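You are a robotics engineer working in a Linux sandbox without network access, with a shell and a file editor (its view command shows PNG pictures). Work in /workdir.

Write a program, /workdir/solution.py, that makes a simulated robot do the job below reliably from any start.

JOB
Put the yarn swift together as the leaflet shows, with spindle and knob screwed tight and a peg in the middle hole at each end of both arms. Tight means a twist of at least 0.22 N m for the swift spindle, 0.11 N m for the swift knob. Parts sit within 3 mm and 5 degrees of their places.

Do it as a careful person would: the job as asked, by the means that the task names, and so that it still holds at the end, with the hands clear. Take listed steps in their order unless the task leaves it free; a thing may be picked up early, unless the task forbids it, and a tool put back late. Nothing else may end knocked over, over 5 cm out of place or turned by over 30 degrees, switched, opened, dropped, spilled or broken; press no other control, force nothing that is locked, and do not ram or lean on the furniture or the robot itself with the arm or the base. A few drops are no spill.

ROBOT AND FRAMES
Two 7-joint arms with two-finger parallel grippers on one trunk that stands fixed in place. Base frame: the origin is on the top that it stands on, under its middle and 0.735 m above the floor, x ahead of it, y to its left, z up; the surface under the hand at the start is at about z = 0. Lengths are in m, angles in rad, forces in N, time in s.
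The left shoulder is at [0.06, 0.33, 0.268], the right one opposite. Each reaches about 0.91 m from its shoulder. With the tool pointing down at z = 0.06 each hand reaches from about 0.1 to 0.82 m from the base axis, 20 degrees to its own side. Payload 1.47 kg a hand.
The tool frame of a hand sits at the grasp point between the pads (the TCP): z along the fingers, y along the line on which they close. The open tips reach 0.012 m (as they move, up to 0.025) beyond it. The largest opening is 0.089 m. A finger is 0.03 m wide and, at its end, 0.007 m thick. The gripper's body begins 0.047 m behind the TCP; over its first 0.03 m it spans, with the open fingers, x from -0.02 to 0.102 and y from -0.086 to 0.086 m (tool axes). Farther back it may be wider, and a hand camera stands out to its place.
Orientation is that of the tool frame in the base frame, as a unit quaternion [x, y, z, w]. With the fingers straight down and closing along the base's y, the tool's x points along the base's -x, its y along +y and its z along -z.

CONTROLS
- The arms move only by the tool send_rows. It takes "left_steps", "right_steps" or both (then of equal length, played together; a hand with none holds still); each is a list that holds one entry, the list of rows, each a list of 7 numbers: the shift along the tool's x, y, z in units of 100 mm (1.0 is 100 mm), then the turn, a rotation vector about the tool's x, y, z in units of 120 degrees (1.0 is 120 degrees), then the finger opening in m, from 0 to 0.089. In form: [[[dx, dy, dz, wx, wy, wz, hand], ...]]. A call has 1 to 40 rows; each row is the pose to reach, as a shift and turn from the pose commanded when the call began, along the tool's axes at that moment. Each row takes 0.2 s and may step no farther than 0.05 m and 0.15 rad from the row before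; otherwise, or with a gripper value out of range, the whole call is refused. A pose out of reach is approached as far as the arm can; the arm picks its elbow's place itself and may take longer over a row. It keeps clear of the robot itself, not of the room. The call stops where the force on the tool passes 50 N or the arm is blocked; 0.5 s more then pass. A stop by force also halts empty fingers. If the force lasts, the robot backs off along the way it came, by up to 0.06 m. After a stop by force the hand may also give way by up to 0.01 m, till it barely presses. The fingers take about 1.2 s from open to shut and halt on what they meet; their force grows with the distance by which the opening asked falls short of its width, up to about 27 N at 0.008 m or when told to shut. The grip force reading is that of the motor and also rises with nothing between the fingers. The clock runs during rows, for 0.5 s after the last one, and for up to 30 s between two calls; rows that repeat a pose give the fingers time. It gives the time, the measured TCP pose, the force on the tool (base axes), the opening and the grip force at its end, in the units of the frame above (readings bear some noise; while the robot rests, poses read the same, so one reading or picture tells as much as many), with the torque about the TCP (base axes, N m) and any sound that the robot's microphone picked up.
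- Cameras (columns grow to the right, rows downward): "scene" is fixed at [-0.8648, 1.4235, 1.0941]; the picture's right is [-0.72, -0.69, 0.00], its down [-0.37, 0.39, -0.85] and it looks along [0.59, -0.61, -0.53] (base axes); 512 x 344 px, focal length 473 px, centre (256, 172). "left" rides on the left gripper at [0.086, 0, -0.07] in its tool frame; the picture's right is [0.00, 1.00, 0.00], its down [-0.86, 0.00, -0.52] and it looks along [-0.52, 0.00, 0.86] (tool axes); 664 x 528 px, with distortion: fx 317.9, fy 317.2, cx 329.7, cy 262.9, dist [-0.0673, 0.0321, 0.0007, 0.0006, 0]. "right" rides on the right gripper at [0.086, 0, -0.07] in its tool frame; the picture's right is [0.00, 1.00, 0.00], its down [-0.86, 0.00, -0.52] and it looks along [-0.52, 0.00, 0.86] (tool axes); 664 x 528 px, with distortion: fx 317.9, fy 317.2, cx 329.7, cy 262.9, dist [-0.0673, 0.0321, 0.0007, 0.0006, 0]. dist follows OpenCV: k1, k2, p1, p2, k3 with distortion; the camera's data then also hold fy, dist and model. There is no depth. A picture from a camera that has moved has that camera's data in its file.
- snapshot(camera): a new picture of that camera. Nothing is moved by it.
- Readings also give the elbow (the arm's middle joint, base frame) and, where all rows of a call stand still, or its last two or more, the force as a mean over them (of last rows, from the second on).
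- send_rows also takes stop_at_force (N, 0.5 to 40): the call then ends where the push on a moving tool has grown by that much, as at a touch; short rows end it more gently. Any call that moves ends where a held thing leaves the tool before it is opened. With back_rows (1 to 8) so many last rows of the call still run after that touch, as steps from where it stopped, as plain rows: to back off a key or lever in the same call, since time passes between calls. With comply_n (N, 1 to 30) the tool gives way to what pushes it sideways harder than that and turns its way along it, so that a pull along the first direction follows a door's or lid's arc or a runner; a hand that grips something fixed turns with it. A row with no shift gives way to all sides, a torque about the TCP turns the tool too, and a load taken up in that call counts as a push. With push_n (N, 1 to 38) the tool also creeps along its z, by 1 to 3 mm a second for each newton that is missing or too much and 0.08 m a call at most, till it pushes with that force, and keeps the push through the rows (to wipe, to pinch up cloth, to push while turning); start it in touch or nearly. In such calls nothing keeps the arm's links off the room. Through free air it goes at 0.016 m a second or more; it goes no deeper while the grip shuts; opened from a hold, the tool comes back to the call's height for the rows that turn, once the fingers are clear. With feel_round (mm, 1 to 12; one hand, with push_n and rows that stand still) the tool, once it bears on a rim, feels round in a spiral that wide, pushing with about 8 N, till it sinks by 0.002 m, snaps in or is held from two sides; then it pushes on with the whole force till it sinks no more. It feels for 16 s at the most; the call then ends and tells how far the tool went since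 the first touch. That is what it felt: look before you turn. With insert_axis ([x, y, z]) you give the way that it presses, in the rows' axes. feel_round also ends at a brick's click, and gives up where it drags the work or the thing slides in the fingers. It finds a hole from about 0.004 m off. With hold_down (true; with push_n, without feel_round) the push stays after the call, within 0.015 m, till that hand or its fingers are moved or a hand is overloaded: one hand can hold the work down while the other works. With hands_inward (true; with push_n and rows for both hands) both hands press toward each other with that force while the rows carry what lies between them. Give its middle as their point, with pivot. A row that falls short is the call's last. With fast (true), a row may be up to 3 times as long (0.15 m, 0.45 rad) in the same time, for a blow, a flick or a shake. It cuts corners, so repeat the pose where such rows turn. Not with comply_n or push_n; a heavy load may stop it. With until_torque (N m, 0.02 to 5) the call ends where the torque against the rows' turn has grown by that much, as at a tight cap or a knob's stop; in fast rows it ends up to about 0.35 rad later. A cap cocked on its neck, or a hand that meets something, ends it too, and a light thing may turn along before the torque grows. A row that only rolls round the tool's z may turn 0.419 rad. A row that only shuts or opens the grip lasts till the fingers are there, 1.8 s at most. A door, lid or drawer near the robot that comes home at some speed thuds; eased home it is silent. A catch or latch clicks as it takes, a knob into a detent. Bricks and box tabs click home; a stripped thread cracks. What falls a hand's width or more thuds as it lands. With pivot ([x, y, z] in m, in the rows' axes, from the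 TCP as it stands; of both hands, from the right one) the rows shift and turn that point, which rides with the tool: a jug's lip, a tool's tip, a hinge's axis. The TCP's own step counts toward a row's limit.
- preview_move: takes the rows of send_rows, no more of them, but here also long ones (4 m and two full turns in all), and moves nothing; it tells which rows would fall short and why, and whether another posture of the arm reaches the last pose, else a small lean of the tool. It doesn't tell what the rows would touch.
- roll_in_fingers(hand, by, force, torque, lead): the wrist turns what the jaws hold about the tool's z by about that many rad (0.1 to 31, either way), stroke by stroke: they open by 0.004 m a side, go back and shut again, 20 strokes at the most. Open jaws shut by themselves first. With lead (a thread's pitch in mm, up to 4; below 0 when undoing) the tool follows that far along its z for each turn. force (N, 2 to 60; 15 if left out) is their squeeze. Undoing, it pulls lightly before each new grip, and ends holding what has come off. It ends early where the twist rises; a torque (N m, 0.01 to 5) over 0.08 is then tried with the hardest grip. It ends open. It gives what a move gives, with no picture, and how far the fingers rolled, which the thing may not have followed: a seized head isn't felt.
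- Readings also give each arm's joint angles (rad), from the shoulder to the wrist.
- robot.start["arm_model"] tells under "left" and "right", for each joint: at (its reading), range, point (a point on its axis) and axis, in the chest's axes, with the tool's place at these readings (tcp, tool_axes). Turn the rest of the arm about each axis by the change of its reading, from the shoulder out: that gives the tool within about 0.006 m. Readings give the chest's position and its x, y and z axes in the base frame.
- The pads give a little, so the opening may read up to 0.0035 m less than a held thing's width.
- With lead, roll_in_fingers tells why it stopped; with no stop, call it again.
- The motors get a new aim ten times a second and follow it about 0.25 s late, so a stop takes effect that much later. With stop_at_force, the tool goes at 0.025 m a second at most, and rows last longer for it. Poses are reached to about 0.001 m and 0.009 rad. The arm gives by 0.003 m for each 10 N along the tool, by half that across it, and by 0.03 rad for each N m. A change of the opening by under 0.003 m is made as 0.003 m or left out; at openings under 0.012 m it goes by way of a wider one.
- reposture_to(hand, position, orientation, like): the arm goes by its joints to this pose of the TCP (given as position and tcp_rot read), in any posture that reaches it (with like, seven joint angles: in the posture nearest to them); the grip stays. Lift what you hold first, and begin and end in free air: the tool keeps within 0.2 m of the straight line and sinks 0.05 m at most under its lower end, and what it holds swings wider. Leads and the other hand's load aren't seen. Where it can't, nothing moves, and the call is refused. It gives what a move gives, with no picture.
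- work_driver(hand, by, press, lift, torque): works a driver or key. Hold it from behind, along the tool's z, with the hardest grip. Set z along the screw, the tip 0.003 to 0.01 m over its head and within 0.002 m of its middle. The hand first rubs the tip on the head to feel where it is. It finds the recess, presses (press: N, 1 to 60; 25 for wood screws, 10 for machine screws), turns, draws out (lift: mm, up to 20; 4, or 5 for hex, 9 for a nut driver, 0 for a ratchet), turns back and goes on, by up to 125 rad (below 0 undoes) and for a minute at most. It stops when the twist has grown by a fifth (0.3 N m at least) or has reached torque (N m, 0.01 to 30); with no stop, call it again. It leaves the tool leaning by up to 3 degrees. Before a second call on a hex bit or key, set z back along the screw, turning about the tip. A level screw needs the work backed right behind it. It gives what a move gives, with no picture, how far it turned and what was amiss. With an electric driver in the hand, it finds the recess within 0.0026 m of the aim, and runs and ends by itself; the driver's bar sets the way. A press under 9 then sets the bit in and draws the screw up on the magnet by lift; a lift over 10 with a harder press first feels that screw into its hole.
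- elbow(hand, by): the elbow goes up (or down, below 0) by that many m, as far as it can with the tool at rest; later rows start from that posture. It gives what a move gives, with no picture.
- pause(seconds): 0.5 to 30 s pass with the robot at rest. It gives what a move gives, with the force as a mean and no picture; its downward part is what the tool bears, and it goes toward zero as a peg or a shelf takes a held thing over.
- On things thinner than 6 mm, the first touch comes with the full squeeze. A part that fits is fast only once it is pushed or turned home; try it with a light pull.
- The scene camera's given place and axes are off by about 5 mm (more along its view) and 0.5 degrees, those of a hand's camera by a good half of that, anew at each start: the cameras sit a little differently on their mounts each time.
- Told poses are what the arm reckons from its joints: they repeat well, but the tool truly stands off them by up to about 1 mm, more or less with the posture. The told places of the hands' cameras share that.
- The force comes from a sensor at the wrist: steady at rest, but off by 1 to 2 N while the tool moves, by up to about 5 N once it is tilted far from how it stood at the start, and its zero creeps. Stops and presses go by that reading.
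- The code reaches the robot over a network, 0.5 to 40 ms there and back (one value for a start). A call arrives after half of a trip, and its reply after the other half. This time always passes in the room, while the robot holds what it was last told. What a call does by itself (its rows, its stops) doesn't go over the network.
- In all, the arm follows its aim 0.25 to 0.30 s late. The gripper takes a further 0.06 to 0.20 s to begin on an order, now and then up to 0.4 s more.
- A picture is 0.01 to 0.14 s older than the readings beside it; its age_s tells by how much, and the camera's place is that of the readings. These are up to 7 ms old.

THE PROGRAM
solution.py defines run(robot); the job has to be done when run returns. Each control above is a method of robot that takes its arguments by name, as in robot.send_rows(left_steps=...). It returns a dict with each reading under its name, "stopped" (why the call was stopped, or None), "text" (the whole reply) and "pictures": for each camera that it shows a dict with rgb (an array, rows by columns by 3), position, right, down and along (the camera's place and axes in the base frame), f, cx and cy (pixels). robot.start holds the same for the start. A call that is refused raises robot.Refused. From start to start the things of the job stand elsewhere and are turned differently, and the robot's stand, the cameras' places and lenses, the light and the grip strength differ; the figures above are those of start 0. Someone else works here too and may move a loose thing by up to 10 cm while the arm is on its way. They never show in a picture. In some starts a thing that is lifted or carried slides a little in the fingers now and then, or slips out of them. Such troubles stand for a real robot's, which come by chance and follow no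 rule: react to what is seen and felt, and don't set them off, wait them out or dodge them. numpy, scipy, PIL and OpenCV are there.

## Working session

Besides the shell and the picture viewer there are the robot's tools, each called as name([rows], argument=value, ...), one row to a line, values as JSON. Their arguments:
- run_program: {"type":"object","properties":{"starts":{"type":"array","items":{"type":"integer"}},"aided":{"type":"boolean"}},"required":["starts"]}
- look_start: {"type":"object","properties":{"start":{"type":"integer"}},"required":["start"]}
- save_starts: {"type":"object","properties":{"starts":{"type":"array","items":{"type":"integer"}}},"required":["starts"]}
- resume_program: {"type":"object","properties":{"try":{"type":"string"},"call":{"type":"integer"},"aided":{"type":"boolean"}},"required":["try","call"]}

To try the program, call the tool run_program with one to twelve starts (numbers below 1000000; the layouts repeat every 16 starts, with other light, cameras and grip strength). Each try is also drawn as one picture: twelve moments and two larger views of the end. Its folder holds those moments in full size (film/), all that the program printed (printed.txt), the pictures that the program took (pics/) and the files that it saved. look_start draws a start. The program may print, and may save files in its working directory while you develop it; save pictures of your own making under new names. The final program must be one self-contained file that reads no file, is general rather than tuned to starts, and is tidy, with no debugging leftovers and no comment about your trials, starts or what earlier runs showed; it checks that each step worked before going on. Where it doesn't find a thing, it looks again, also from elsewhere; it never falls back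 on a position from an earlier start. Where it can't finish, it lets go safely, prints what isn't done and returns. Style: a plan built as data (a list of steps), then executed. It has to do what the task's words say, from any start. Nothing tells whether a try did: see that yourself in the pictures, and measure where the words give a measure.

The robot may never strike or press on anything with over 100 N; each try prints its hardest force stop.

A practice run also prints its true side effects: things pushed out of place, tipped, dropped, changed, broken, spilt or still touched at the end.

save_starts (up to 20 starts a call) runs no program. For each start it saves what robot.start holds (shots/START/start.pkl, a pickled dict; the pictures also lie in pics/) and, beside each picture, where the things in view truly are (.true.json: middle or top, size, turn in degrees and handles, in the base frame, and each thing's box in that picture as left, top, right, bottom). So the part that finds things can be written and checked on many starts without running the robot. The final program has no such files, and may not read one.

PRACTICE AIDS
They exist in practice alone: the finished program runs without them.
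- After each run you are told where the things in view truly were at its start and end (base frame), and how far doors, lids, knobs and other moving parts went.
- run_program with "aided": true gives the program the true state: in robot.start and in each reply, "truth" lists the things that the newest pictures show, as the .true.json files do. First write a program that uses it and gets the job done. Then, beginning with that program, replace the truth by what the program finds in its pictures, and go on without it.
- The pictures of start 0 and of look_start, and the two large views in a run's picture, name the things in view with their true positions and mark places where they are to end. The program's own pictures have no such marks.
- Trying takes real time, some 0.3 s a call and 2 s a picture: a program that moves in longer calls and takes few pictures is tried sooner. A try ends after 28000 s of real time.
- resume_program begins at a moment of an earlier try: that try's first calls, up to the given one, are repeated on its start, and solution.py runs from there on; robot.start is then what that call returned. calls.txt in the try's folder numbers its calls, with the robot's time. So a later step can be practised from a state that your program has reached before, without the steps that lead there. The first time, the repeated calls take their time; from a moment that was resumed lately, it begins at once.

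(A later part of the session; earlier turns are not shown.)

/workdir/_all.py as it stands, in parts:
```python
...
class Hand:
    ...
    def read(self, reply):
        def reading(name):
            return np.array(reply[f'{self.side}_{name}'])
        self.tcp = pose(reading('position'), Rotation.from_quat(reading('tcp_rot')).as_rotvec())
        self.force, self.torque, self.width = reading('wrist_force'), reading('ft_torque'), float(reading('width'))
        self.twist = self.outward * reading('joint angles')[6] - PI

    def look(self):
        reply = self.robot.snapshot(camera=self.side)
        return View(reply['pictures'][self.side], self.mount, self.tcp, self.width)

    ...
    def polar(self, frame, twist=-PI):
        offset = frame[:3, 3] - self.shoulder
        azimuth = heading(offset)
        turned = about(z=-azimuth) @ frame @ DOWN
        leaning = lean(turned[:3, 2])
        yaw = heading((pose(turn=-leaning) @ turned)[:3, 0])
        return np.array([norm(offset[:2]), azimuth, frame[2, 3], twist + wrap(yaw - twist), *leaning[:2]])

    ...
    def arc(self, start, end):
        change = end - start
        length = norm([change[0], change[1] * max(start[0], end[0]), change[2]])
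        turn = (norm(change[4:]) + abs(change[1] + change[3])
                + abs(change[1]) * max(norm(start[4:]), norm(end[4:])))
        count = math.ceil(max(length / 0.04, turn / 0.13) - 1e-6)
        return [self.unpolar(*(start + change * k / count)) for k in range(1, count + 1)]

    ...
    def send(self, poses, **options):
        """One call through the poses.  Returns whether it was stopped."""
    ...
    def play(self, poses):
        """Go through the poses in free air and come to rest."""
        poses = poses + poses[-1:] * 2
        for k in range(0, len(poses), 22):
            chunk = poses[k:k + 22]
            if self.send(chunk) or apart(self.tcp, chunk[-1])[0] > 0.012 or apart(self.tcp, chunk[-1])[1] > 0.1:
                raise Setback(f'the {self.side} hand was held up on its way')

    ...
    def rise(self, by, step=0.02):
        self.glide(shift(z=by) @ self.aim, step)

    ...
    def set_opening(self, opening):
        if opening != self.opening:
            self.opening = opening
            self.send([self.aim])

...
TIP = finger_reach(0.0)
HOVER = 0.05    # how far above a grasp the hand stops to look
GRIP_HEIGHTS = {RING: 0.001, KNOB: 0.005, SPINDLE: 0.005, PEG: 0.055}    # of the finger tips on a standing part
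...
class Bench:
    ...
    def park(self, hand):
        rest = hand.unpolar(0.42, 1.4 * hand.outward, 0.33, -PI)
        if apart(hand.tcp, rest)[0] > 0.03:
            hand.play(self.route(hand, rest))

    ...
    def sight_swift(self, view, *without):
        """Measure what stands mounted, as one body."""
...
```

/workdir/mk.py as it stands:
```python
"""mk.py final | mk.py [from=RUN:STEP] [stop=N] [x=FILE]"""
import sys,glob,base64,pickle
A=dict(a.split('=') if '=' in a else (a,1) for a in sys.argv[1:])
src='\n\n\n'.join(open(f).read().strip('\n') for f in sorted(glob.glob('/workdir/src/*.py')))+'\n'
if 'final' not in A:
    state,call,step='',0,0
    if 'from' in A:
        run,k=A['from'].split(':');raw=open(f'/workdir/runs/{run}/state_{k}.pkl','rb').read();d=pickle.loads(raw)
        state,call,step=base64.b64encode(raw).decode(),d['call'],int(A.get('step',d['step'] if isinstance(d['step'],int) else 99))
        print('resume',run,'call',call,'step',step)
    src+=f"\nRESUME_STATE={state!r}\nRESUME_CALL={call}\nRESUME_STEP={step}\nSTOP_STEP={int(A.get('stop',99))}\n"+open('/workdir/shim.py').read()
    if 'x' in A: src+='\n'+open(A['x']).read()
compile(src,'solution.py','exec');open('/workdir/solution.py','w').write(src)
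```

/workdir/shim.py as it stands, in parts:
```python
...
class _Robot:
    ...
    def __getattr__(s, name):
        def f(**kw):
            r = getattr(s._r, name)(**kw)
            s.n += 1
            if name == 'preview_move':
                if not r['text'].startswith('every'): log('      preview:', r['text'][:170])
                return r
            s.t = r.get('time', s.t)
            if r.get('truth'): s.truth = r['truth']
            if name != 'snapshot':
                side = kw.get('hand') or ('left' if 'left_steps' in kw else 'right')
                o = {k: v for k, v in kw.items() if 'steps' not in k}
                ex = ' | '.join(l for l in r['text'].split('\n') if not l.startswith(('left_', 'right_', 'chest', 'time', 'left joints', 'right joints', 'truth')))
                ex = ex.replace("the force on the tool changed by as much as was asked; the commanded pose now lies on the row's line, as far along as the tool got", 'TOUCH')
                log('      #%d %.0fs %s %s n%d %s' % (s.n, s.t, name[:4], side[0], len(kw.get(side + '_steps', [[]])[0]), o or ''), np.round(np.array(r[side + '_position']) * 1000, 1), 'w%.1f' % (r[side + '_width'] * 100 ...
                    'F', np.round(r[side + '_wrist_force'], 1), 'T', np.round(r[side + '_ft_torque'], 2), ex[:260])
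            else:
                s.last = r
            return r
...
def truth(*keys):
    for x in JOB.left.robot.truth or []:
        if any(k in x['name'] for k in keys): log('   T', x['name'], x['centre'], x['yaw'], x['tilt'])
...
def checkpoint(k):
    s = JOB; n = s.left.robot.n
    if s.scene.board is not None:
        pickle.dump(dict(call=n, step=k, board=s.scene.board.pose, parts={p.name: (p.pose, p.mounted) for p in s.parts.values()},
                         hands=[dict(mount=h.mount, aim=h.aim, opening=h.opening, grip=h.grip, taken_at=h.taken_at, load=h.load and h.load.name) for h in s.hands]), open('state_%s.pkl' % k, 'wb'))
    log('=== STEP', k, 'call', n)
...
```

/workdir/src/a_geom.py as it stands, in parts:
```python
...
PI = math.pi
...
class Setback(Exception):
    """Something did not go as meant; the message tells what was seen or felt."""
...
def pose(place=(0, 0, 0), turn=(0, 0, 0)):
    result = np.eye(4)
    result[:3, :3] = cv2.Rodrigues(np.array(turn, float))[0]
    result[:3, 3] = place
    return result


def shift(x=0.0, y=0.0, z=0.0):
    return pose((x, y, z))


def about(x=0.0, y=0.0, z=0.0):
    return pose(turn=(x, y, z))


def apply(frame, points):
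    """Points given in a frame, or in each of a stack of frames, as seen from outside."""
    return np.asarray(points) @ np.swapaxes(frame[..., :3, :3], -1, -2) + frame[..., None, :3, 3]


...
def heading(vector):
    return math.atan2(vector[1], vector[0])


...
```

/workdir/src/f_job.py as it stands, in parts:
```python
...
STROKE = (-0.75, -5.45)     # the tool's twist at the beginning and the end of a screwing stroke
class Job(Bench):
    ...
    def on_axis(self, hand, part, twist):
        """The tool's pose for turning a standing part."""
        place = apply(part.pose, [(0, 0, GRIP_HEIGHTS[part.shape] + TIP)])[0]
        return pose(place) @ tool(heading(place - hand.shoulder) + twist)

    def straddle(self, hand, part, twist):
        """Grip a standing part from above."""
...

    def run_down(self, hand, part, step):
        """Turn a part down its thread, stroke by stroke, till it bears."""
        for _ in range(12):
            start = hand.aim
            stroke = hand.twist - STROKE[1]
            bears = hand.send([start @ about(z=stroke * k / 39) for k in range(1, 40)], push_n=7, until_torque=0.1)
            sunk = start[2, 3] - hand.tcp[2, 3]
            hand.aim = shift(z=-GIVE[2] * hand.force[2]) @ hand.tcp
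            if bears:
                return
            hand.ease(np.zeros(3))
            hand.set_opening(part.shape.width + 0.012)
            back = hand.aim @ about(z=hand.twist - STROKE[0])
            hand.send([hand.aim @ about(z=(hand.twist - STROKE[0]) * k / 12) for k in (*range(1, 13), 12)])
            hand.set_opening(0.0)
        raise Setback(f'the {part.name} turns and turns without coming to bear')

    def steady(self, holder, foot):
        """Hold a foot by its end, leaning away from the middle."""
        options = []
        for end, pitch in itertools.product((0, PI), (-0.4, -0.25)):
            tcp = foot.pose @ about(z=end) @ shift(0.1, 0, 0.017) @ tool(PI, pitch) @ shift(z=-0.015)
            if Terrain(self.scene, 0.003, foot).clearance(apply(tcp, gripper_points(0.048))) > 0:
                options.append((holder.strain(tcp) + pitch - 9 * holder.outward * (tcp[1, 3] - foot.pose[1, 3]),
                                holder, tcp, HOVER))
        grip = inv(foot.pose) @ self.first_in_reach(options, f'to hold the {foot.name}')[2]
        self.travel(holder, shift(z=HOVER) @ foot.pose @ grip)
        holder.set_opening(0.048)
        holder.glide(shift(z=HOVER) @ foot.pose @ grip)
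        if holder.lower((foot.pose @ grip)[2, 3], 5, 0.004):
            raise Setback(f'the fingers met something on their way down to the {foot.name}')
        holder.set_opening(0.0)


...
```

```bash
cd /workdir; cut -c1-210 runs/015_start8/log.txt | sed 's/the torque grew by the amount asked; the commanded pose is now the measured one/TORQUE/'
```

```text
=== STEP 3 call 91
      #92 197s send l n22  [408.3 514.2 242.1] w46.9 F [ 0.6 -0.6 -0.4] T [0.11 0.11 0.03] 
      #93 201s send l n19  [130.5 741.5 331.5] w46.9 F [ 0.4 -0.5 -0.7] T [ 0.09  0.05 -0.01] 
      #94 206s send r n22  [ 534.1 -337.   226.3] w88.9 F [ 0.  -0.1  0.1] T [-0.01  0.    0.  ] 
      #95 211s send r n20  [340.8  99.9 116. ] w88.9 F [ 0.4 -0.2 -0.5] T [0.01 0.08 0.  ] 
      #96 212s send r n1  [340.8  99.9 116. ] w49.9 F [ 0.4 -0.2 -0.5] T [0.02 0.08 0.  ] 
      #97 shot 0 right
    sight_swift ('sh0.95', [('lower foot', '0.91', '(340.9 100.8 9.6 y90.1 t0.1)'), ('upper foot', '0.99', '(340.9 100.8 9.6 y-180.0 t0.1)'), ('spindle', '1.00', '(340.9 100.8 37.9 y45.1 t0.1)')], 'err [-0.1 -0
      #98 214s send r n3  [341.3 101.5 117.8] w49.9 F [ 0.2 -0.2 -0.5] T [0.02 0.05 0.  ] 
      #99 217s send r n13 {'stop_at_force': 5} [340.8 101.7  67.4] w49.9 F [ 0.  -0.3 -0.5] T [0.04 0.02 0.  ] 
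      #100 218s send r n1  [341.1 101.2  67.5] w34.1 F [ 0.  -1.2  0.1] T [ 0.01 -0.01  0.  ] 
   T swift spindle [0.341, 0.101, 0.063] -123.0 0
   T lower swift foot [0.341, 0.101, 0.02] -90.0 0
      #101 228s send r n39 {'push_n': 7, 'until_torque': 0.1} [341.3 101.8  66.8] w34.1 F [-0.7 -4.6  6.5] T [0.02 0.06 0.03] 
      #102 228s send r n2  [341.2 101.7  66.8] w34.1 F [0.4 0.9 2.9] T [-0.04 -0.01 -0.01] 
      #103 230s send r n1  [340.8 100.3  65.8] w45.5 F [ 0.4 -0.1 -0.2] T [0.   0.07 0.  ] 
      #104 233s send r n13  [341.2 100.2  65.1] w45.5 F [-0.3 -0.2 -0.4] T [ 0.   -0.03  0.  ] 
      #105 234s send r n1  [340.6 100.9  65.8] w34.1 F [-0.7 -0.7  1.4] T [0.01 0.06 0.01] 
      #106 242s send r n39 {'push_n': 7, 'until_torque': 0.1} [342.3 101.2  65.1] w34.1 F [-0.8 -3.   8. ] T [-0.05  0.08  0.04] 
      #107 243s send r n2  [342.2 101.2  65.1] w34.1 F [1.4 1.4 3. ] T [-0.04 -0.02  0.  ] 
      #108 245s send r n1  [340.9 100.   63.2] w45.5 F [-0.1 -0.2  0. ] T [0.02 0.01 0.  ] 
      #109 248s send r n13  [341.5 100.1  63.2] w45.5 F [ 0.  -0.5 -0.2] T [0.06 0.   0.01] 
      #110 249s send r n1  [341.  100.2  63.5] w33.2 F [-1.1  1.7 -0.2] T [ 0.03 -0.02 -0.01] 
      #111 261s send r n39 {'push_n': 7, 'until_torque': 0.1} [343.  100.5  62.5] w33.2 F [ 0.6 -2.7  7.5] T [ 0.   -0.06  0.02] 
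      #112 262s send r n2  [342.8 100.4  62.5] w33.2 F [1.6 2.5 2.1] T [-0.1   0.01  0.01] 
      #113 263s send r n1  [340.8  99.4  60.6] w46.4 F [-0.4 -0.2 -0.1] T [ 0.02 -0.05  0.  ] 
      #114 266s send r n13  [340.5  99.4  61.6] w46.4 F [-0.5  0.1  0.1] T [-0.03 -0.05 -0.01] 
      #115 268s send r n1  [341.   99.6  61.5] w34.1 F [-1.3  1.7  0.2] T [0.02 0.02 0.  ] 
      #116 278s send r n39 {'push_n': 7, 'until_torque': 0.1} [342.7 100.   60.4] w34.1 F [ 0.7 -2.4  7.8] T [-0.03  0.04  0.02] 
      #117 279s send r n2  [342.6  99.9  60.4] w34.1 F [1.3 1.6 3.1] T [ 0.01  0.01 -0.01] 
      #118 280s send r n1  [341.1  98.8  58.5] w45.5 F [ 0.1 -0.2 -0.1] T [0.02 0.02 0.  ] 
      #119 283s send r n13  [340.9  99.5  58.7] w45.5 F [-0.1 -0.4 -0.2] T [ 0.06 -0.02  0.  ] 
      #120 284s send r n1  [340.9  99.6  58.9] w34.1 F [-0.6 -0.3  0.2] T [ 0.09 -0.03 -0.01] 
      #121 294s send r n39 {'push_n': 7, 'until_torque': 0.1} [342.9  99.8  57.9] w34.1 F [ 1.  -0.2  6.5] T [-0.1   0.05  0.03] 
      #122 294s send r n2  [343.   99.8  57.9] w34.1 F [ 0.6 -1.   5.7] T [-0.09  0.05  0.  ] 
      #123 296s send r n1  [343.   99.8  57.8] w45.5 F [0.1 0.  0.1] T [-0.02  0.02  0.  ] 
      #124 299s send r n13  [341.4  99.6  55.2] w45.5 F [-0.3 -0.2 -0.3] T [ 0.02 -0.04  0.  ] 
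      #125 300s send r n1  [341.3  99.7  55.6] w33.7 F [-0.8  0.3  1. ] T [ 0.02 -0.01  0.02] 
      #126 303s send r n39 {'push_n': 7, 'until_torque': 0.1} [341.2 100.2  55.7] w33.7 F [-0.3 -0.4  0.5] T [ 0.08 -0.02 -0.04] stopped in row 7 (right hand): the torque grew by the amount asked; the commanded
      #127 shot 1 right
   T swift spindle [0.342, 0.1, 0.059] -4.0 0
   T lower swift foot [0.342, 0.1, 0.02] -90.0 0
      #128 304s send r n2  [341.2 100.2  55.7] w33.7 F [-0.2 -0.3  0. ] T [ 0.02 -0.03 -0.04] 
      #129 305s send r n1  [341.2 100.2  55.7] w49.9 F [-0.2 -0.3 -0.5] T [ 0.03 -0.02  0.  ] 
      #130 306s send r n5  [340.9  99.7 105.7] w49.9 F [-0.3 -0.4  0. ] T [ 0.05 -0.03 -0.01] 
      #131 shot 2 right
    sight_swift ('sh0.97', [('lower foot', '0.98', '(342.0 100.3 9.5 y89.9 t0.1)'), ('upper foot', '0.99', '(342.0 100.3 9.5 y-179.8 t0.1)'), ('spindle', '0.71', '(342.1 100.3 31.5 y90.1 t0.1)')], 'err [0.1 0.3
   T swift spindle [0.342, 0.1, 0.059] -4.0 0
   T lower swift foot [0.342, 0.1, 0.02] -90.0 0
      #132 312s send r n22  [ 489.2 -495.   249. ] w49.9 F [ 0.  -0.3  0.3] T [0.01 0.01 0.  ] 
      #133 316s send r n19  [ 131.  -742.2  332.3] w49.9 F [-0.1 -0.1 -0.2] T [ 0.   -0.01  0.  ] 
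      #135 321s send l n22  [342.9 206.3  90. ] w46.9 F [ 0.3 -0.2 -0.3] T [ 0.02  0.03 -0.03] 
      #136 322s send l n2  [342.9 206.4  91.4] w46.9 F [ 0.6 -0.6 -0.4] T [ 0.07  0.08 -0.05] 
      #137 323s send l n1  [342.9 206.4  91.3] w46.9 F [ 0.7 -0.6 -0.3] T [ 0.08  0.09 -0.05] 
      #138 324s send l n3  [342.9 206.4  91.3] w46.9 F [ 0.7 -0.7 -0.3] T [ 0.08  0.09 -0.05] 
      #139 327s send l n13 {'stop_at_force': 5} [342.9 206.   41. ] w46.9 F [ 0.4 -0.7 -0.4] T [ 0.08  0.05 -0.03] 
      #140 328s send l n1  [342.7 206.1  40.9] w31.9 F [ 0.4 -0.6 -0.1] T [ 0.13  0.03 -0.08] 
      #141 shot 3 left
   T swift spindle [0.342, 0.1, 0.059] -4.0 0
   T lower swift foot [0.342, 0.1, 0.02] -90.0 0
      #142 334s send r n22  [ 466.  -164.5  109.8] w49.9 F [-0.1 -0.7 -0.1] T [ 0.08 -0.01 -0.01] 
      #143 336s send r n11  [339.5  99.5 110.3] w49.9 F [ 0.1 -0.1 -0.2] T [ 0.    0.02 -0.02] 
      #144 shot 4 right
    sight_swift ('sh0.94', [('lower foot', '0.96', '(343.0 101.3 9.3 y90.0 t0.1)'), ('upper foot', '0.94', '(343.0 101.3 9.3 y-179.0 t0.1)'), ('spindle', '0.54', '(343.1 101.2 31.3 y90.5 t0.1)')], 'err [1.1 0.2
      #145 338s send r n3  [342.8 101.7 111.3] w49.9 F [-0.3 -0.3 -0.2] T [ 0.03 -0.04 -0.01] 
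      #146 341s send r n13 {'stop_at_force': 5} [342.7 101.2  61.4] w49.9 F [-0.4 -0.5 -0.2] T [ 0.06 -0.06  0.  ] 
      #147 342s send r n1  [342.7 101.   61.4] w34.1 F [-0.4 -0.8 -0.1] T [ 0.13  0.06 -0.02] 
   T swift spindle [0.342, 0.101, 0.059] -4.0 0
   T lower swift foot [0.342, 0.101, 0.02] -90.0 0
=== STEP held call 147
      #148 343s send r n3  [342.7 101.   61.4] w34.1 F [-0.8 -1.9  1. ] T [-0.02  0.    0.03] 
      #149 344s send r n3  [342.6 100.9  61.4] w34.1 F [-1.1 -1.5  0.1] T [ 0.14 -0.07 -0.04] 
      #150 346s send r n3  [342.6 100.8  61.4] w34.1 F [-0.7 -0.6  0.1] T [ 0.07 -0.04  0.  ] 
      #151 347s send r n3  [342.5 100.8  61.4] w34.1 F [-0.7 -0.9  0.5] T [ 0.08 -0.15 -0.04] 
      #152 348s send r n3  [342.5 100.8  61.4] w34.1 F [0.  0.  0.1] T [ 0.16  0.08 -0.03] 
      #153 349s send r n3  [342.6 100.8  61.4] w34.1 F [0.1 0.4 0.1] T [-0.03  0.05  0.02] 
      #154 350s send r n3  [342.5 100.8  61.4] w34.1 F [-0.7 -0.6  0.6] T [ 0.05 -0.05  0.02] 
      #155 351s send r n3  [342.4 100.8  61.4] w34.1 F [-0.2 -0.5 -0.1] T [ 0.03  0.05 -0.04] 
      #156 353s send r n3  [343.  101.   61.4] w34.1 F [-1.3 -1.4  0.3] T [ 0.05  0.1  -0.01] 
      #157 354s send r n3  [342.9 101.   61.4] w34.1 F [-0.8 -0.8 -0.4] T [ 0.15 -0.09 -0.03] 
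      #158 355s send r n3  [342.7 100.9  61.4] w34.1 F [-1.1 -0.5 -0.1] T [ 0.04 -0.03 -0.01] 
      #159 356s send r n3  [342.6 100.8  61.4] w34.1 F [-0.3 -0.1 -0.2] T [ 0.01  0.04 -0.04] 
      #160 357s send r n3  [342.5 100.9  61.4] w34.1 F [-0.4  0.1  0.2] T [-0.03  0.01 -0.04] 
      #161 358s send r n3  [342.5 100.8  61.4] w34.1 F [-0.6 -0.8  0.1] T [ 0.07  0.13 -0.05] 
      #162 shot 5 right
   T swift spindle [0.342, 0.101, 0.058] -28.0 0
   T lower swift foot [0.342, 0.101, 0.02] -90.0 0
      #163 360s send r n3  [342.5 100.8  61.4] w34.1 F [-0.6 -1.1  0.9] T [ 0.07 -0.11 -0.01] 
      #164 361s send r n3  [342.4 100.8  61.4] w34.1 F [-0.2 -0.2  0. ] T [ 0.01  0.03 -0.03] 
      #165 362s send r n3  [342.9 101.1  61.4] w34.1 F [-0.1  0.1  0.1] T [ 0.01  0.14 -0.01] 
      #166 363s send r n3  [342.7 100.9  61.4] w34.1 F [-0.6 -1.3  1.3] T [ 0.14  0.08 -0.03] 
      #167 364s send r n3  [342.6 100.9  61.4] w34.1 F [-0.4 -1.5  0.3] T [ 0.07 -0.03 -0.04] 
      #168 365s send r n3  [342.6 100.9  61.4] w34.1 F [-0.1 -0.6  0.3] T [ 0.08  0.04 -0.05] 
      #169 366s send r n3  [342.5 100.9  61.4] w34.1 F [ 0.2  0.1 -0.1] T [0.03 0.11 0.01] 
      #170 368s send r n3  [342.4 100.9  61.4] w34.1 F [-0.1  0.3  0.3] T [ 0.04 -0.03 -0.01] 
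      #171 369s send r n3  [342.5 100.9  61.4] w34.1 F [ 0.  -0.4  0.3] T [ 0.06  0.   -0.04] 
      #172 370s send r n3  [342.5 100.9  61.4] w34.1 F [ 0.  -0.6  0.3] T [ 0.06  0.02 -0.01] 
      #173 371s send r n3  [342.4 100.8  61.4] w34.1 F [ 0.  -0.3  0.2] T [-0.01  0.03 -0.04] 
      #174 372s send r n3  [342.4 100.8  61.4] w34.1 F [-0.3 -0.1  0. ] T [ 0.   -0.06  0.  ] 
      #175 373s send r n3  [342.8 101.1  61.4] w34.1 F [-0.9 -1.3  0.7] T [0.03 0.04 0.02] 
      #176 374s send r n3  [342.7 100.9  61.4] w34.1 F [-0.5 -0.2  0.1] T [-0.01 -0.02 -0.01] 
      #177 shot 6 right
   T swift spindle [0.343, 0.101, 0.059] -4.0 0
   T lower swift foot [0.343, 0.101, 0.02] -90.0 0
      #178 376s send r n3  [342.6 100.9  61.4] w34.1 F [-0.4 -0.6  0.4] T [ 0.02  0.01 -0.01] 
      #179 377s send r n3  [342.5 100.9  61.4] w34.1 F [-0.2  0.1  0.2] T [-0.05 -0.08 -0.01] 
      #180 378s send r n3  [342.4 100.9  61.4] w34.1 F [-0.3 -0.1  0.2] T [ 0.07  0.14 -0.04] 
      #181 379s send r n3  [342.4 100.9  61.4] w34.1 F [0.1 0.1 0.4] T [0.06 0.   0.01] 
      #182 380s send r n3  [342.7 101.   61.4] w34.1 F [-0.5 -0.7 -0.2] T [ 0.03  0.02 -0.04] 
      #183 381s send r n3  [342.7 101.   61.4] w34.1 F [-0.2 -0.2  0.2] T [0.   0.02 0.02] 
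      #184 383s send r n3  [342.6 101.   61.4] w34.1 F [-0.4 -0.4 -0.2] T [ 0.03 -0.02 -0.01] 
      #185 384s send r n3  [342.6 100.9  61.4] w34.1 F [ 0.  -0.3  0. ] T [0.01 0.04 0.02] 
      #186 385s send r n3  [342.6 100.9  61.4] w34.1 F [0.4 0.  0.2] T [-0.03  0.08 -0.03] 
      #187 386s send r n3  [342.5 100.9  61.4] w34.1 F [-0.6 -0.4  0.1] T [ 0.01 -0.14 -0.04] 
      #188 387s send r n3  [342.7 101.   61.4] w34.1 F [-0.5 -1.5  1. ] T [0.   0.02 0.01] 
      #189 388s send r n3  [342.7 101.   61.4] w34.1 F [-0.5 -0.5 -0.1] T [ 0.04 -0.02 -0.02] 
      #190 390s send r n3  [342.7 101.   61.4] w34.1 F [-0.2 -0.5  0.4] T [0.04 0.01 0.02] 
      #191 391s send r n3  [342.6 100.9  61.3] w34.1 F [-0.3 -0.1  0.4] T [ 0.03 -0.03  0.02] 
      #192 shot 7 right
   T swift spindle [0.342, 0.101, 0.058] -28.0 0
   T lower swift foot [0.342, 0.101, 0.02] -90.0 0
      #193 392s send r n1  [342.7 100.9  61.3] w49.5 F [-0.2  0.   0.3] T [-0.01 -0.02  0.  ] 
      #194 393s send l n1  [342.8 206.3  40.9] w50.4 F [ 0.3 -0.6 -0.3] T [ 0.07  0.04 -0.03] 
      #195 395s send r n5  [342.3 101.  111.6] w49.5 F [ 0.  -0.5  0.1] T [ 0.05  0.01 -0.02] 
      #196 396s send l n5  [342.8 206.2  91.4] w50.4 F [ 0.5 -0.8 -0.3] T [ 0.09  0.06 -0.04] 
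      #197 shot 8 right
    sight_swift ('sh0.94', [('lower foot', '0.94', '(342.8 101.2 9.4 y90.3 t0.2)'), ('upper foot', '0.97', '(342.8 101.2 9.4 y-179.3 t0.2)'), ('spindle', '0.61', '(342.8 101.1 31.4 y90.4 t0.2)')], 'err [0.8 0.1
   T swift spindle [0.342, 0.101, 0.058] -28.0 0
   T lower swift foot [0.342, 0.101, 0.02] -90.0 0
=== STEP tight call 197
```

```bash
cd /workdir; python - <<'E'
s=open('src/f_job.py').read()
a=s.index("    def run_down(self");b=s.index("    def steady(self")
s=s[:a]+'''    def run_down(self, hand, part):
        """Turn a part down its thread, stroke by stroke, till it bears."""
        for _ in range(12):
            stroke = hand.twist - STROKE[1]
            if hand.send([hand.aim @ about(z=stroke * k / 39) for k in range(1, 40)], push_n=7, until_torque=0.15):
                return
            hand.set_opening(part.shape.width + 0.012)
            start, end = hand.polar(hand.tcp, hand.twist), hand.polar(self.on_axis(hand, part, STROKE[0]))
            hand.aim = hand.tcp
            hand.play(hand.arc(start, end))
            hand.set_opening(0.0)
        raise Setback(f'the {part.name} turns and turns without coming to bear')

'''+s[b:]
s=s.replace("""        place = apply(part.pose, [(0, 0, GRIP_HEIGHTS[part.shape] + TIP)])[0]
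""","""        place = apply(part.pose, [(0, 0, 0.008 + TIP)])[0]
""")
open('src/f_job.py','w').write(s)
s=open('shim.py').read()
s=s.replace("'TOUCH')\n","'TOUCH').replace('the torque grew by the amount asked; the commanded pose is now the measured one', 'TORQUE')\n")
open('shim.py','w').write(s)
E
cat > x1.py <<'E'
def inch(h,by,n,**kw):
    for k in range(n):
        h.send([h.aim@about(z=by)]*3,**kw)
def experiment(J):
    L,R=J.hands;sp=J.parts['spindle'];lf=J.parts['lower foot']
    L.rise(0.1);J.park(L);J.straddle(R,sp,STROKE[0]);truth('spindle','lower')
    J.run_down(R,sp);R.look();truth('spindle','lower')
    R.set_opening(0.05);R.aim=R.tcp;R.rise(HOVER);sp.pose=lf.pose@shift(z=0.022);J.sight_swift(R.look());truth('spindle','lower')
    J.park(R);J.steady(L,lf);L.look();truth('spindle','lower')
    az=heading(sp.middle-R.shoulder)
    J.straddle(R,sp,-PI-az-0.9);truth('spindle','lower');checkpoint('held')
    inch(R,0.02,14);R.look();truth('spindle','lower')
    inch(R,-0.02,16);R.look();truth('spindle','lower')
    for tq in (0.2,0.3,0.4,0.5):
        R.send([R.aim@about(z=0.012*k) for k in range(1,40)],until_torque=tq);R.look();truth('spindle','lower')
    R.set_opening(0.05);L.set_opening(0.05);R.rise(HOVER);L.rise(HOVER);J.sight_swift(R.look());truth('spindle','lower');checkpoint('tight')
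E
python mk.py from=015_start8:tight x=x1.py
```

```text
resume 015_start8 call 197 step 99
```

resume_program(try="015_start8", call=197, aided=true)

```text
start 8: the program ran to its end; ended at 559 s after 85 calls; force stops 0; side effects: none; picture: runs/016_start8/film.png
truly, at the start (base frame, m): upper swift foot middle [0.358, 0.443, 0.02], turned 113.0 degrees; bearing ring middle [0.111, 0.545, 0.004], turned -33.0 degrees; bearing ring middle [0.226, 0.554, 0.013], turned -36.0 degrees; swift arm middle [0.455, 0.345, 0.018], turned -90.0 degrees; swift arm middle [0.455, -0.145, 0.018], turned -90.0 degrees; swift peg middle [0.34, -0.16, 0.062], turned -90.0 degrees; swift peg middle [0.34, -0.208, 0.062], turned -90.0 degrees; swift peg middle [0.34, -0.256, 0.062], turned -90.0 degrees; swift peg middle [0.34, -0.304, 0.062], turned -90.0 degrees; swift spindle middle [0.268, 0.196, 0.026], turned -7.0 degrees; swift knob middle [0.245, -0.2, 0.021], turned -90.0 degrees; yarn swift leaflet middle [0.609, 0.208, 0.133], turned -91.0 degrees; lower swift foot middle [0.34, 0.1, 0.02], turned -90.0 degrees; green work board middle [0.34, 0.1, 0.014], turned -90.0 degrees
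truly, at the end (base frame, m): upper swift foot middle [0.34, 0.102, 0.02], turned -180.0 degrees; bearing ring middle [0.111, 0.545, 0.004], turned -33.0 degrees; bearing ring middle [0.226, 0.554, 0.013], turned -36.0 degrees; swift arm middle [0.455, 0.345, 0.018], turned -90.0 degrees; swift arm middle [0.455, -0.145, 0.018], turned -90.0 degrees; swift peg middle [0.34, -0.16, 0.062], turned -90.0 degrees; swift peg middle [0.34, -0.208, 0.062], turned -90.0 degrees; swift peg middle [0.34, -0.256, 0.062], turned -90.0 degrees; swift peg middle [0.34, -0.304, 0.062], turned -90.0 degrees; swift spindle middle [0.341, 0.102, 0.057], turned -177.0 degrees; swift knob middle [0.245, -0.2, 0.021], turned -90.0 degrees; lower swift foot middle [0.341, 0.102, 0.02], turned -90.0 degrees; green work board middle [0.34, 0.1, 0.014], turned -90.0 degrees; yarn swift leaflet middle [0.609, 0.208, 0.133], turned -91.0 degrees
calls 282 shots 12 sim 559 cpu 3
```

```bash
cd /workdir; cut -c1-170 runs/016_start8/log.txt
```

```text
=== STEP 3 call 197
      #198 398s send l n7  [342.4 206.2 191.1] w50.4 F [ 0.2 -0.8 -0.6] T [ 0.09  0.03 -0.03] 
      #199 404s send l n22  [134.4 744.4 329.4] w50.4 F [ 1.  -0.3 -0.3] T [ 0.06  0.16 -0.01] 
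      #200 404s send l n1  [130.9 744.5 330.4] w50.4 F [ 0.7 -0.6 -0.4] T [0.1  0.12 0.  ] 
      #201 409s send r n22  [343.3 101.4 113.5] w49.5 F [-0.1 -0.1  0.4] T [ 0.01 -0.01 -0.01] 
      #202 413s send r n18  [342.4 101.4 114.1] w49.5 F [-0.2  0.   0.3] T [-0.02 -0.02 -0.02] 
      #203 shot 0 right
    sight_swift ('sh0.97', [('lower foot', '0.97', '(342.6 101.2 9.5 y90.2 t0.1)'), ('upper foot', '0.99', '(342.6 101.2 9.5 y-179.4 t0.1)'), ('spindle', '0.80', '(342.6 
      #204 415s send r n3  [342.5 101.4 114.1] w49.5 F [ 0.1 -0.2  0. ] T [ 0.02  0.03 -0.02] 
      #205 418s send r n13 {'stop_at_force': 5} [343.1 101.   64.2] w49.5 F [ 0.  -0.5 -0.4] T [ 0.06  0.01 -0.01] 
      #206 420s send r n1  [343.  101.1  64.3] w34.1 F [-0.1 -0.8  0. ] T [ 0.09 -0.01 -0.02] 
   T swift spindle [0.342, 0.101, 0.058] -28.0 0
   T lower swift foot [0.342, 0.101, 0.02] -90.0 0
      #207 428s send r n39 {'push_n': 7, 'until_torque': 0.15} [342.5 101.5  63.3] w34.1 F [-1.5 -2.6  7.8] T [-0.08  0.09  0.01] 
      #208 430s send r n1  [342.5 101.5  63.2] w45.5 F [ 0.2 -0.3  0.3] T [ 0.02  0.04 -0.02] 
      #209 434s send r n22  [343.6 100.1  60.4] w45.5 F [-0.1 -0.7  0.2] T [0.1 0.  0. ] 
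      #210 437s send r n11  [342.1 101.5  64.2] w45.5 F [ 0.2 -0.5  0.1] T [ 0.06  0.03 -0.02] 
      #211 438s send r n1  [342.1 101.4  64.2] w33.7 F [-0.1 -0.9  0.5] T [ 0.01  0.   -0.01] 
      #212 447s send r n39 {'push_n': 7, 'until_torque': 0.15} [343.5 101.6  63.7] w33.7 F [ 0.6 -3.7  7. ] T [-0.02 -0.01  0.02] 
      #213 448s send r n1  [343.5 101.5  63.6] w45.5 F [-0.3 -0.3  0.4] T [ 0.03 -0.04 -0.02] 
      #214 453s send r n22  [341.9 101.3  60.8] w45.5 F [0.3 0.  0.3] T [-0.01  0.05 -0.01] 
      #215 456s send r n11  [342.4 101.6  64.3] w45.5 F [-0.3 -0.1 -0.1] T [ 0.   -0.04 -0.02] 
      #216 458s send r n1  [342.4 101.7  64.4] w33.7 F [-0.4  0.1  0.3] T [ 0.02 -0.04 -0.03] 
      #217 460s send r n39 {'push_n': 7, 'until_torque': 0.15} [342.6 101.7  64.2] w33.7 F [-0.1 -0.7  0.6] T [ 0.04 -0.02 -0.1 ] stopped in row 10 (right hand): TORQUE
      #218 shot 1 right
   T swift spindle [0.343, 0.102, 0.057] -167.0 0
   T lower swift foot [0.343, 0.102, 0.02] -89.0 0
      #219 461s send r n1  [342.6 101.7  64.2] w50.4 F [ 0.2 -0.3  0.2] T [ 0.03  0.04 -0.02] 
      #220 463s send r n5  [342.8 101.8 114.4] w50.4 F [ 0.3 -0.6  0.2] T [ 0.07  0.06 -0.01] 
      #221 shot 2 right
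    sight_swift ('sh0.96', [('lower foot', '0.98', '(343.0 101.6 9.6 y90.7 t0.1)'), ('upper foot', '0.93', '(343.0 101.6 9.6 y-178.9 t0.1)'), ('spindle', '1.00', '(343.0 
   T swift spindle [0.343, 0.102, 0.057] -167.0 0
   T lower swift foot [0.343, 0.102, 0.02] -89.0 0
      #222 469s send r n22  [ 357.6 -572.   201.7] w50.4 F [-0.1 -0.4  0.2] T [ 0.05 -0.01 -0.01] 
      #223 472s send r n12  [ 132.  -743.4  330.9] w50.4 F [-0.3  0.   0.4] T [ 0.   -0.03 -0.02] 
      #225 477s send l n22  [343.7 208.2  91.2] w50.4 F [ 0.1 -0.5 -0.5] T [ 0.06  0.01 -0.01] 
      #226 478s send l n2  [341.6 207.5  91.1] w50.4 F [ 0.3 -0.8 -0.5] T [ 0.1   0.05 -0.04] 
      #227 479s send l n1  [341.6 207.5  90.9] w47.3 F [ 0.  -0.3 -0.4] T [ 0.03  0.01 -0.01] 
      #228 480s send l n3  [341.6 207.5  91. ] w47.3 F [ 0.1 -0.2 -0.5] T [ 0.01  0.02 -0.02] 
      #229 483s send l n13 {'stop_at_force': 5} [341.7 207.3  41.4] w47.3 F [ 0.1 -0.6 -0.4] T [ 0.07  0.01 -0.02] 
      #230 485s send l n1  [341.9 207.3  41.5] w31.9 F [ 1.4 -1.3 -0.4] T [ 0.17  0.06 -0.07] 
      #231 shot 3 left
   T swift spindle [0.342, 0.101, 0.057] -167.0 0
   T lower swift foot [0.342, 0.101, 0.02] -89.0 0
      #232 490s send r n22  [ 462.  -161.9  113.4] w50.4 F [ 0.1 -1.1  0.1] T [ 0.13  0.01 -0.01] 
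      #233 492s send r n11  [341.7 101.3 115. ] w50.4 F [ 0.  -0.1  0.2] T [ 0.    0.01 -0.02] 
      #234 shot 4 right
    sight_swift ('sh0.97', [('lower foot', '0.99', '(343.1 101.5 9.5 y90.8 t0.1)'), ('upper foot', '0.94', '(343.1 101.5 9.5 y-178.7 t0.1)'), ('spindle', '1.00', '(343.1 
      #235 494s send r n3  [342.6 101.8 113.9] w50.4 F [ 0.3 -0.5  0.4] T [ 0.06  0.05 -0.01] 
      #236 497s send r n13 {'stop_at_force': 5} [343.1 102.2  64.6] w50.4 F [ 0.1 -0.2  0.1] T [ 0.01  0.01 -0.01] 
      #237 499s send r n1  [342.6 102.   64.5] w34.1 F [-2.1 -2.3  1.8] T [-0.05 -0.05  0.04] 
   T swift spindle [0.342, 0.102, 0.057] -167.0 0
   T lower swift foot [0.342, 0.102, 0.02] -89.0 0
=== STEP held call 237
      #238 500s send r n3  [342.6 101.7  64.5] w34.1 F [-1.5 -0.7  0.1] T [ 0.14 -0.03  0.14] 
      #239 501s send r n3  [342.7 101.9  64.5] w34.1 F [-2.5 -2.6  0.9] T [ 0.03 -0.06  0.2 ] 
      #240 502s send r n3  [342.8 102.   64.5] w34.1 F [-2.7 -2.4  0.8] T [ 0.06 -0.11  0.13] 
      #241 503s send r n3  [342.8 101.9  64.5] w34.1 F [-2.  -2.1  0.2] T [ 0.12 -0.01  0.15] 
      #242 504s send r n3  [342.5 101.7  64.4] w34.1 F [-1.2 -2.3  2.7] T [-0.17  0.17  0.19] 
      #243 506s send r n3  [342.5 101.7  64.4] w34.1 F [-2.7 -2.9  1.9] T [-0.02 -0.09  0.29] 
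      #244 507s send r n3  [342.5 101.7  64.4] w34.1 F [-2.4 -2.9  1.6] T [-0.11  0.18  0.33] 
      #245 508s send r n3  [342.7 101.6  64.3] w34.1 F [-2.1 -2.8  1. ] T [0.05 0.   0.08] 
      #246 509s send r n3  [342.7 101.6  64.3] w34.1 F [-3.  -3.1  1.5] T [ 0.09 -0.15  0.18] 
      #247 510s send r n3  [342.8 101.5  64.3] w34.1 F [-2.5 -3.   1.5] T [-0.06  0.11  0.29] 
      #248 511s send r n3  [342.8 101.5  64.2] w34.1 F [-2.2 -2.7  1.3] T [-0.02  0.17  0.21] 
      #249 512s send r n3  [342.8 101.6  64.1] w34.1 F [-2.8 -3.3  1.6] T [0.03 0.07 0.2 ] 
      #250 514s send r n3  [342.9 101.6  64.1] w34.1 F [-2.3 -2.7  1. ] T [0.08 0.01 0.02] 
      #251 515s send r n3  [342.9 101.6  64.1] w33.7 F [-2.7 -3.1  1.2] T [0.   0.11 0.26] 
      #252 shot 5 right
   T swift spindle [0.342, 0.102, 0.057] -174.0 0
   T lower swift foot [0.342, 0.102, 0.02] -89.0 0
      #253 516s send r n3  [343.1 101.4  64.2] w33.7 F [-0.3 -1.9  0. ] T [ 0.13 -0.12 -0.18] 
      #254 517s send r n3  [343.  101.3  64.1] w33.7 F [ 0.  -0.8  0.4] T [-0.12  0.09 -0.27] 
      #255 518s send r n3  [343.  101.3  64.1] w33.7 F [ 0.4 -0.3  0.1] T [-0.04  0.13 -0.23] 
      #256 519s send r n3  [343.  101.3  64.1] w33.7 F [0.1 0.  0.2] T [ 0.07  0.1  -0.25] 
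      #257 520s send r n3  [343.  101.4  64.1] w33.7 F [-0.1 -0.7  0.8] T [-0.08  0.08 -0.11] 
      #258 522s send r n3  [343.  101.4  64.1] w33.7 F [0.2 0.  0.1] T [ 0.08 -0.03 -0.22] 
      #259 523s send r n3  [343.  101.4  64.1] w33.7 F [-0.1 -0.6  0.7] T [-0.01 -0.12 -0.09] 
      #260 524s send r n3  [343.  101.4  64.1] w33.7 F [-0.3  0.1  0.3] T [ 0.   -0.05 -0.17] 
      #261 525s send r n3  [343.  101.4  64.1] w33.7 F [0.2 0.1 0.3] T [ 0.02 -0.04 -0.11] 
      #262 526s send r n3  [343.  101.4  64.1] w33.7 F [ 0.6 -0.1  0.2] T [ 0.1   0.08 -0.01] 
      #263 528s send r n3  [343.  101.4  64.1] w33.7 F [ 0.4 -0.2  0.1] T [ 0.04  0.09 -0.06] 
      #264 529s send r n3  [343.  101.4  64.1] w33.7 F [ 0.2 -0.7  0. ] T [0.06 0.07 0.  ] 
      #265 530s send r n3  [343.  101.4  64.1] w33.7 F [ 0.2 -0.3  0.5] T [-0.01  0.1   0.03] 
      #266 531s send r n3  [343.  101.4  64.1] w33.7 F [0.3 0.  0.4] T [-0.06  0.01 -0.02] 
      #267 532s send r n3  [342.9 101.4  64.1] w33.7 F [ 0.1 -0.2  0.4] T [ 0.05  0.09 -0.06] 
      #268 533s send r n3  [342.9 101.4  64.1] w33.7 F [ 0.1  0.  -0.1] T [ 0.02  0.06 -0.07] 
      #269 shot 6 right
   T swift spindle [0.342, 0.102, 0.057] -157.0 0
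   T lower swift foot [0.342, 0.102, 0.02] -89.0 0
      #270 540s send r n39 {'until_torque': 0.2} [342.8 101.5  64.1] w33.7 F [-0.4  0.6  0.2] T [ 0.06  0.   -0.06] stopped in row 18 (right hand): TORQUE
      #271 shot 7 right
   T swift spindle [0.342, 0.102, 0.057] -167.0 0
   T lower swift foot [0.342, 0.102, 0.02] -89.0 0
      #272 546s send r n39 {'until_torque': 0.3} [342.4 101.6  64.2] w33.2 F [-0.1  1.1  0.4] T [-0.03  0.09 -0.1 ] stopped in row 14 (right hand): TORQUE
      #273 shot 8 right
   T swift spindle [0.342, 0.102, 0.057] -171.0 0
   T lower swift foot [0.342, 0.102, 0.02] -89.0 0
      #274 550s send r n39 {'until_torque': 0.4} [341.9 101.8  64.1] w33.2 F [ 0.  -0.8  1. ] T [-0.09  0.28 -0.07] stopped in row 11 (right hand): TORQUE
      #275 shot 9 right
   T swift spindle [0.341, 0.102, 0.057] -174.0 0
   T lower swift foot [0.341, 0.102, 0.02] -90.0 0
      #276 554s send r n39 {'until_torque': 0.5} [340.9 101.7  64. ] w33.7 F [-1.  -0.2  0.2] T [-0.04 -0.01  0.03] stopped in row 10 (right hand): TORQUE
      #277 shot 10 right
   T swift spindle [0.341, 0.102, 0.057] -177.0 0
   T lower swift foot [0.341, 0.102, 0.02] -90.0 0
      #278 555s send r n1  [340.9 101.8  64. ] w50.4 F [ 0.1 -0.2  0.4] T [ 0.03  0.01 -0.02] 
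      #279 556s send l n1  [342.1 207.5  41.4] w50.4 F [ 0.8 -1.1 -0.3] T [ 0.13  0.1  -0.07] 
      #280 558s send r n5  [340.8 102.1 114.2] w50.4 F [ 0.5 -0.2  0.2] T [ 0.02  0.09 -0.02] 
      #281 559s send l n5  [342.2 208.2  91.5] w50.4 F [ 0.8 -0.6 -0.3] T [ 0.07  0.1  -0.07] 
      #282 shot 11 right
    sight_swift ('sh0.97', [('lower foot', '0.98', '(341.4 101.6 9.6 y89.9 t0.1)'), ('upper foot', '0.97', '(341.4 101.6 9.6 y-179.6 t0.1)'), ('spindle', '0.97', '(341.4 
   T swift spindle [0.341, 0.102, 0.057] -177.0 0
   T lower swift foot [0.341, 0.102, 0.02] -90.0 0
=== STEP tight call 282
```

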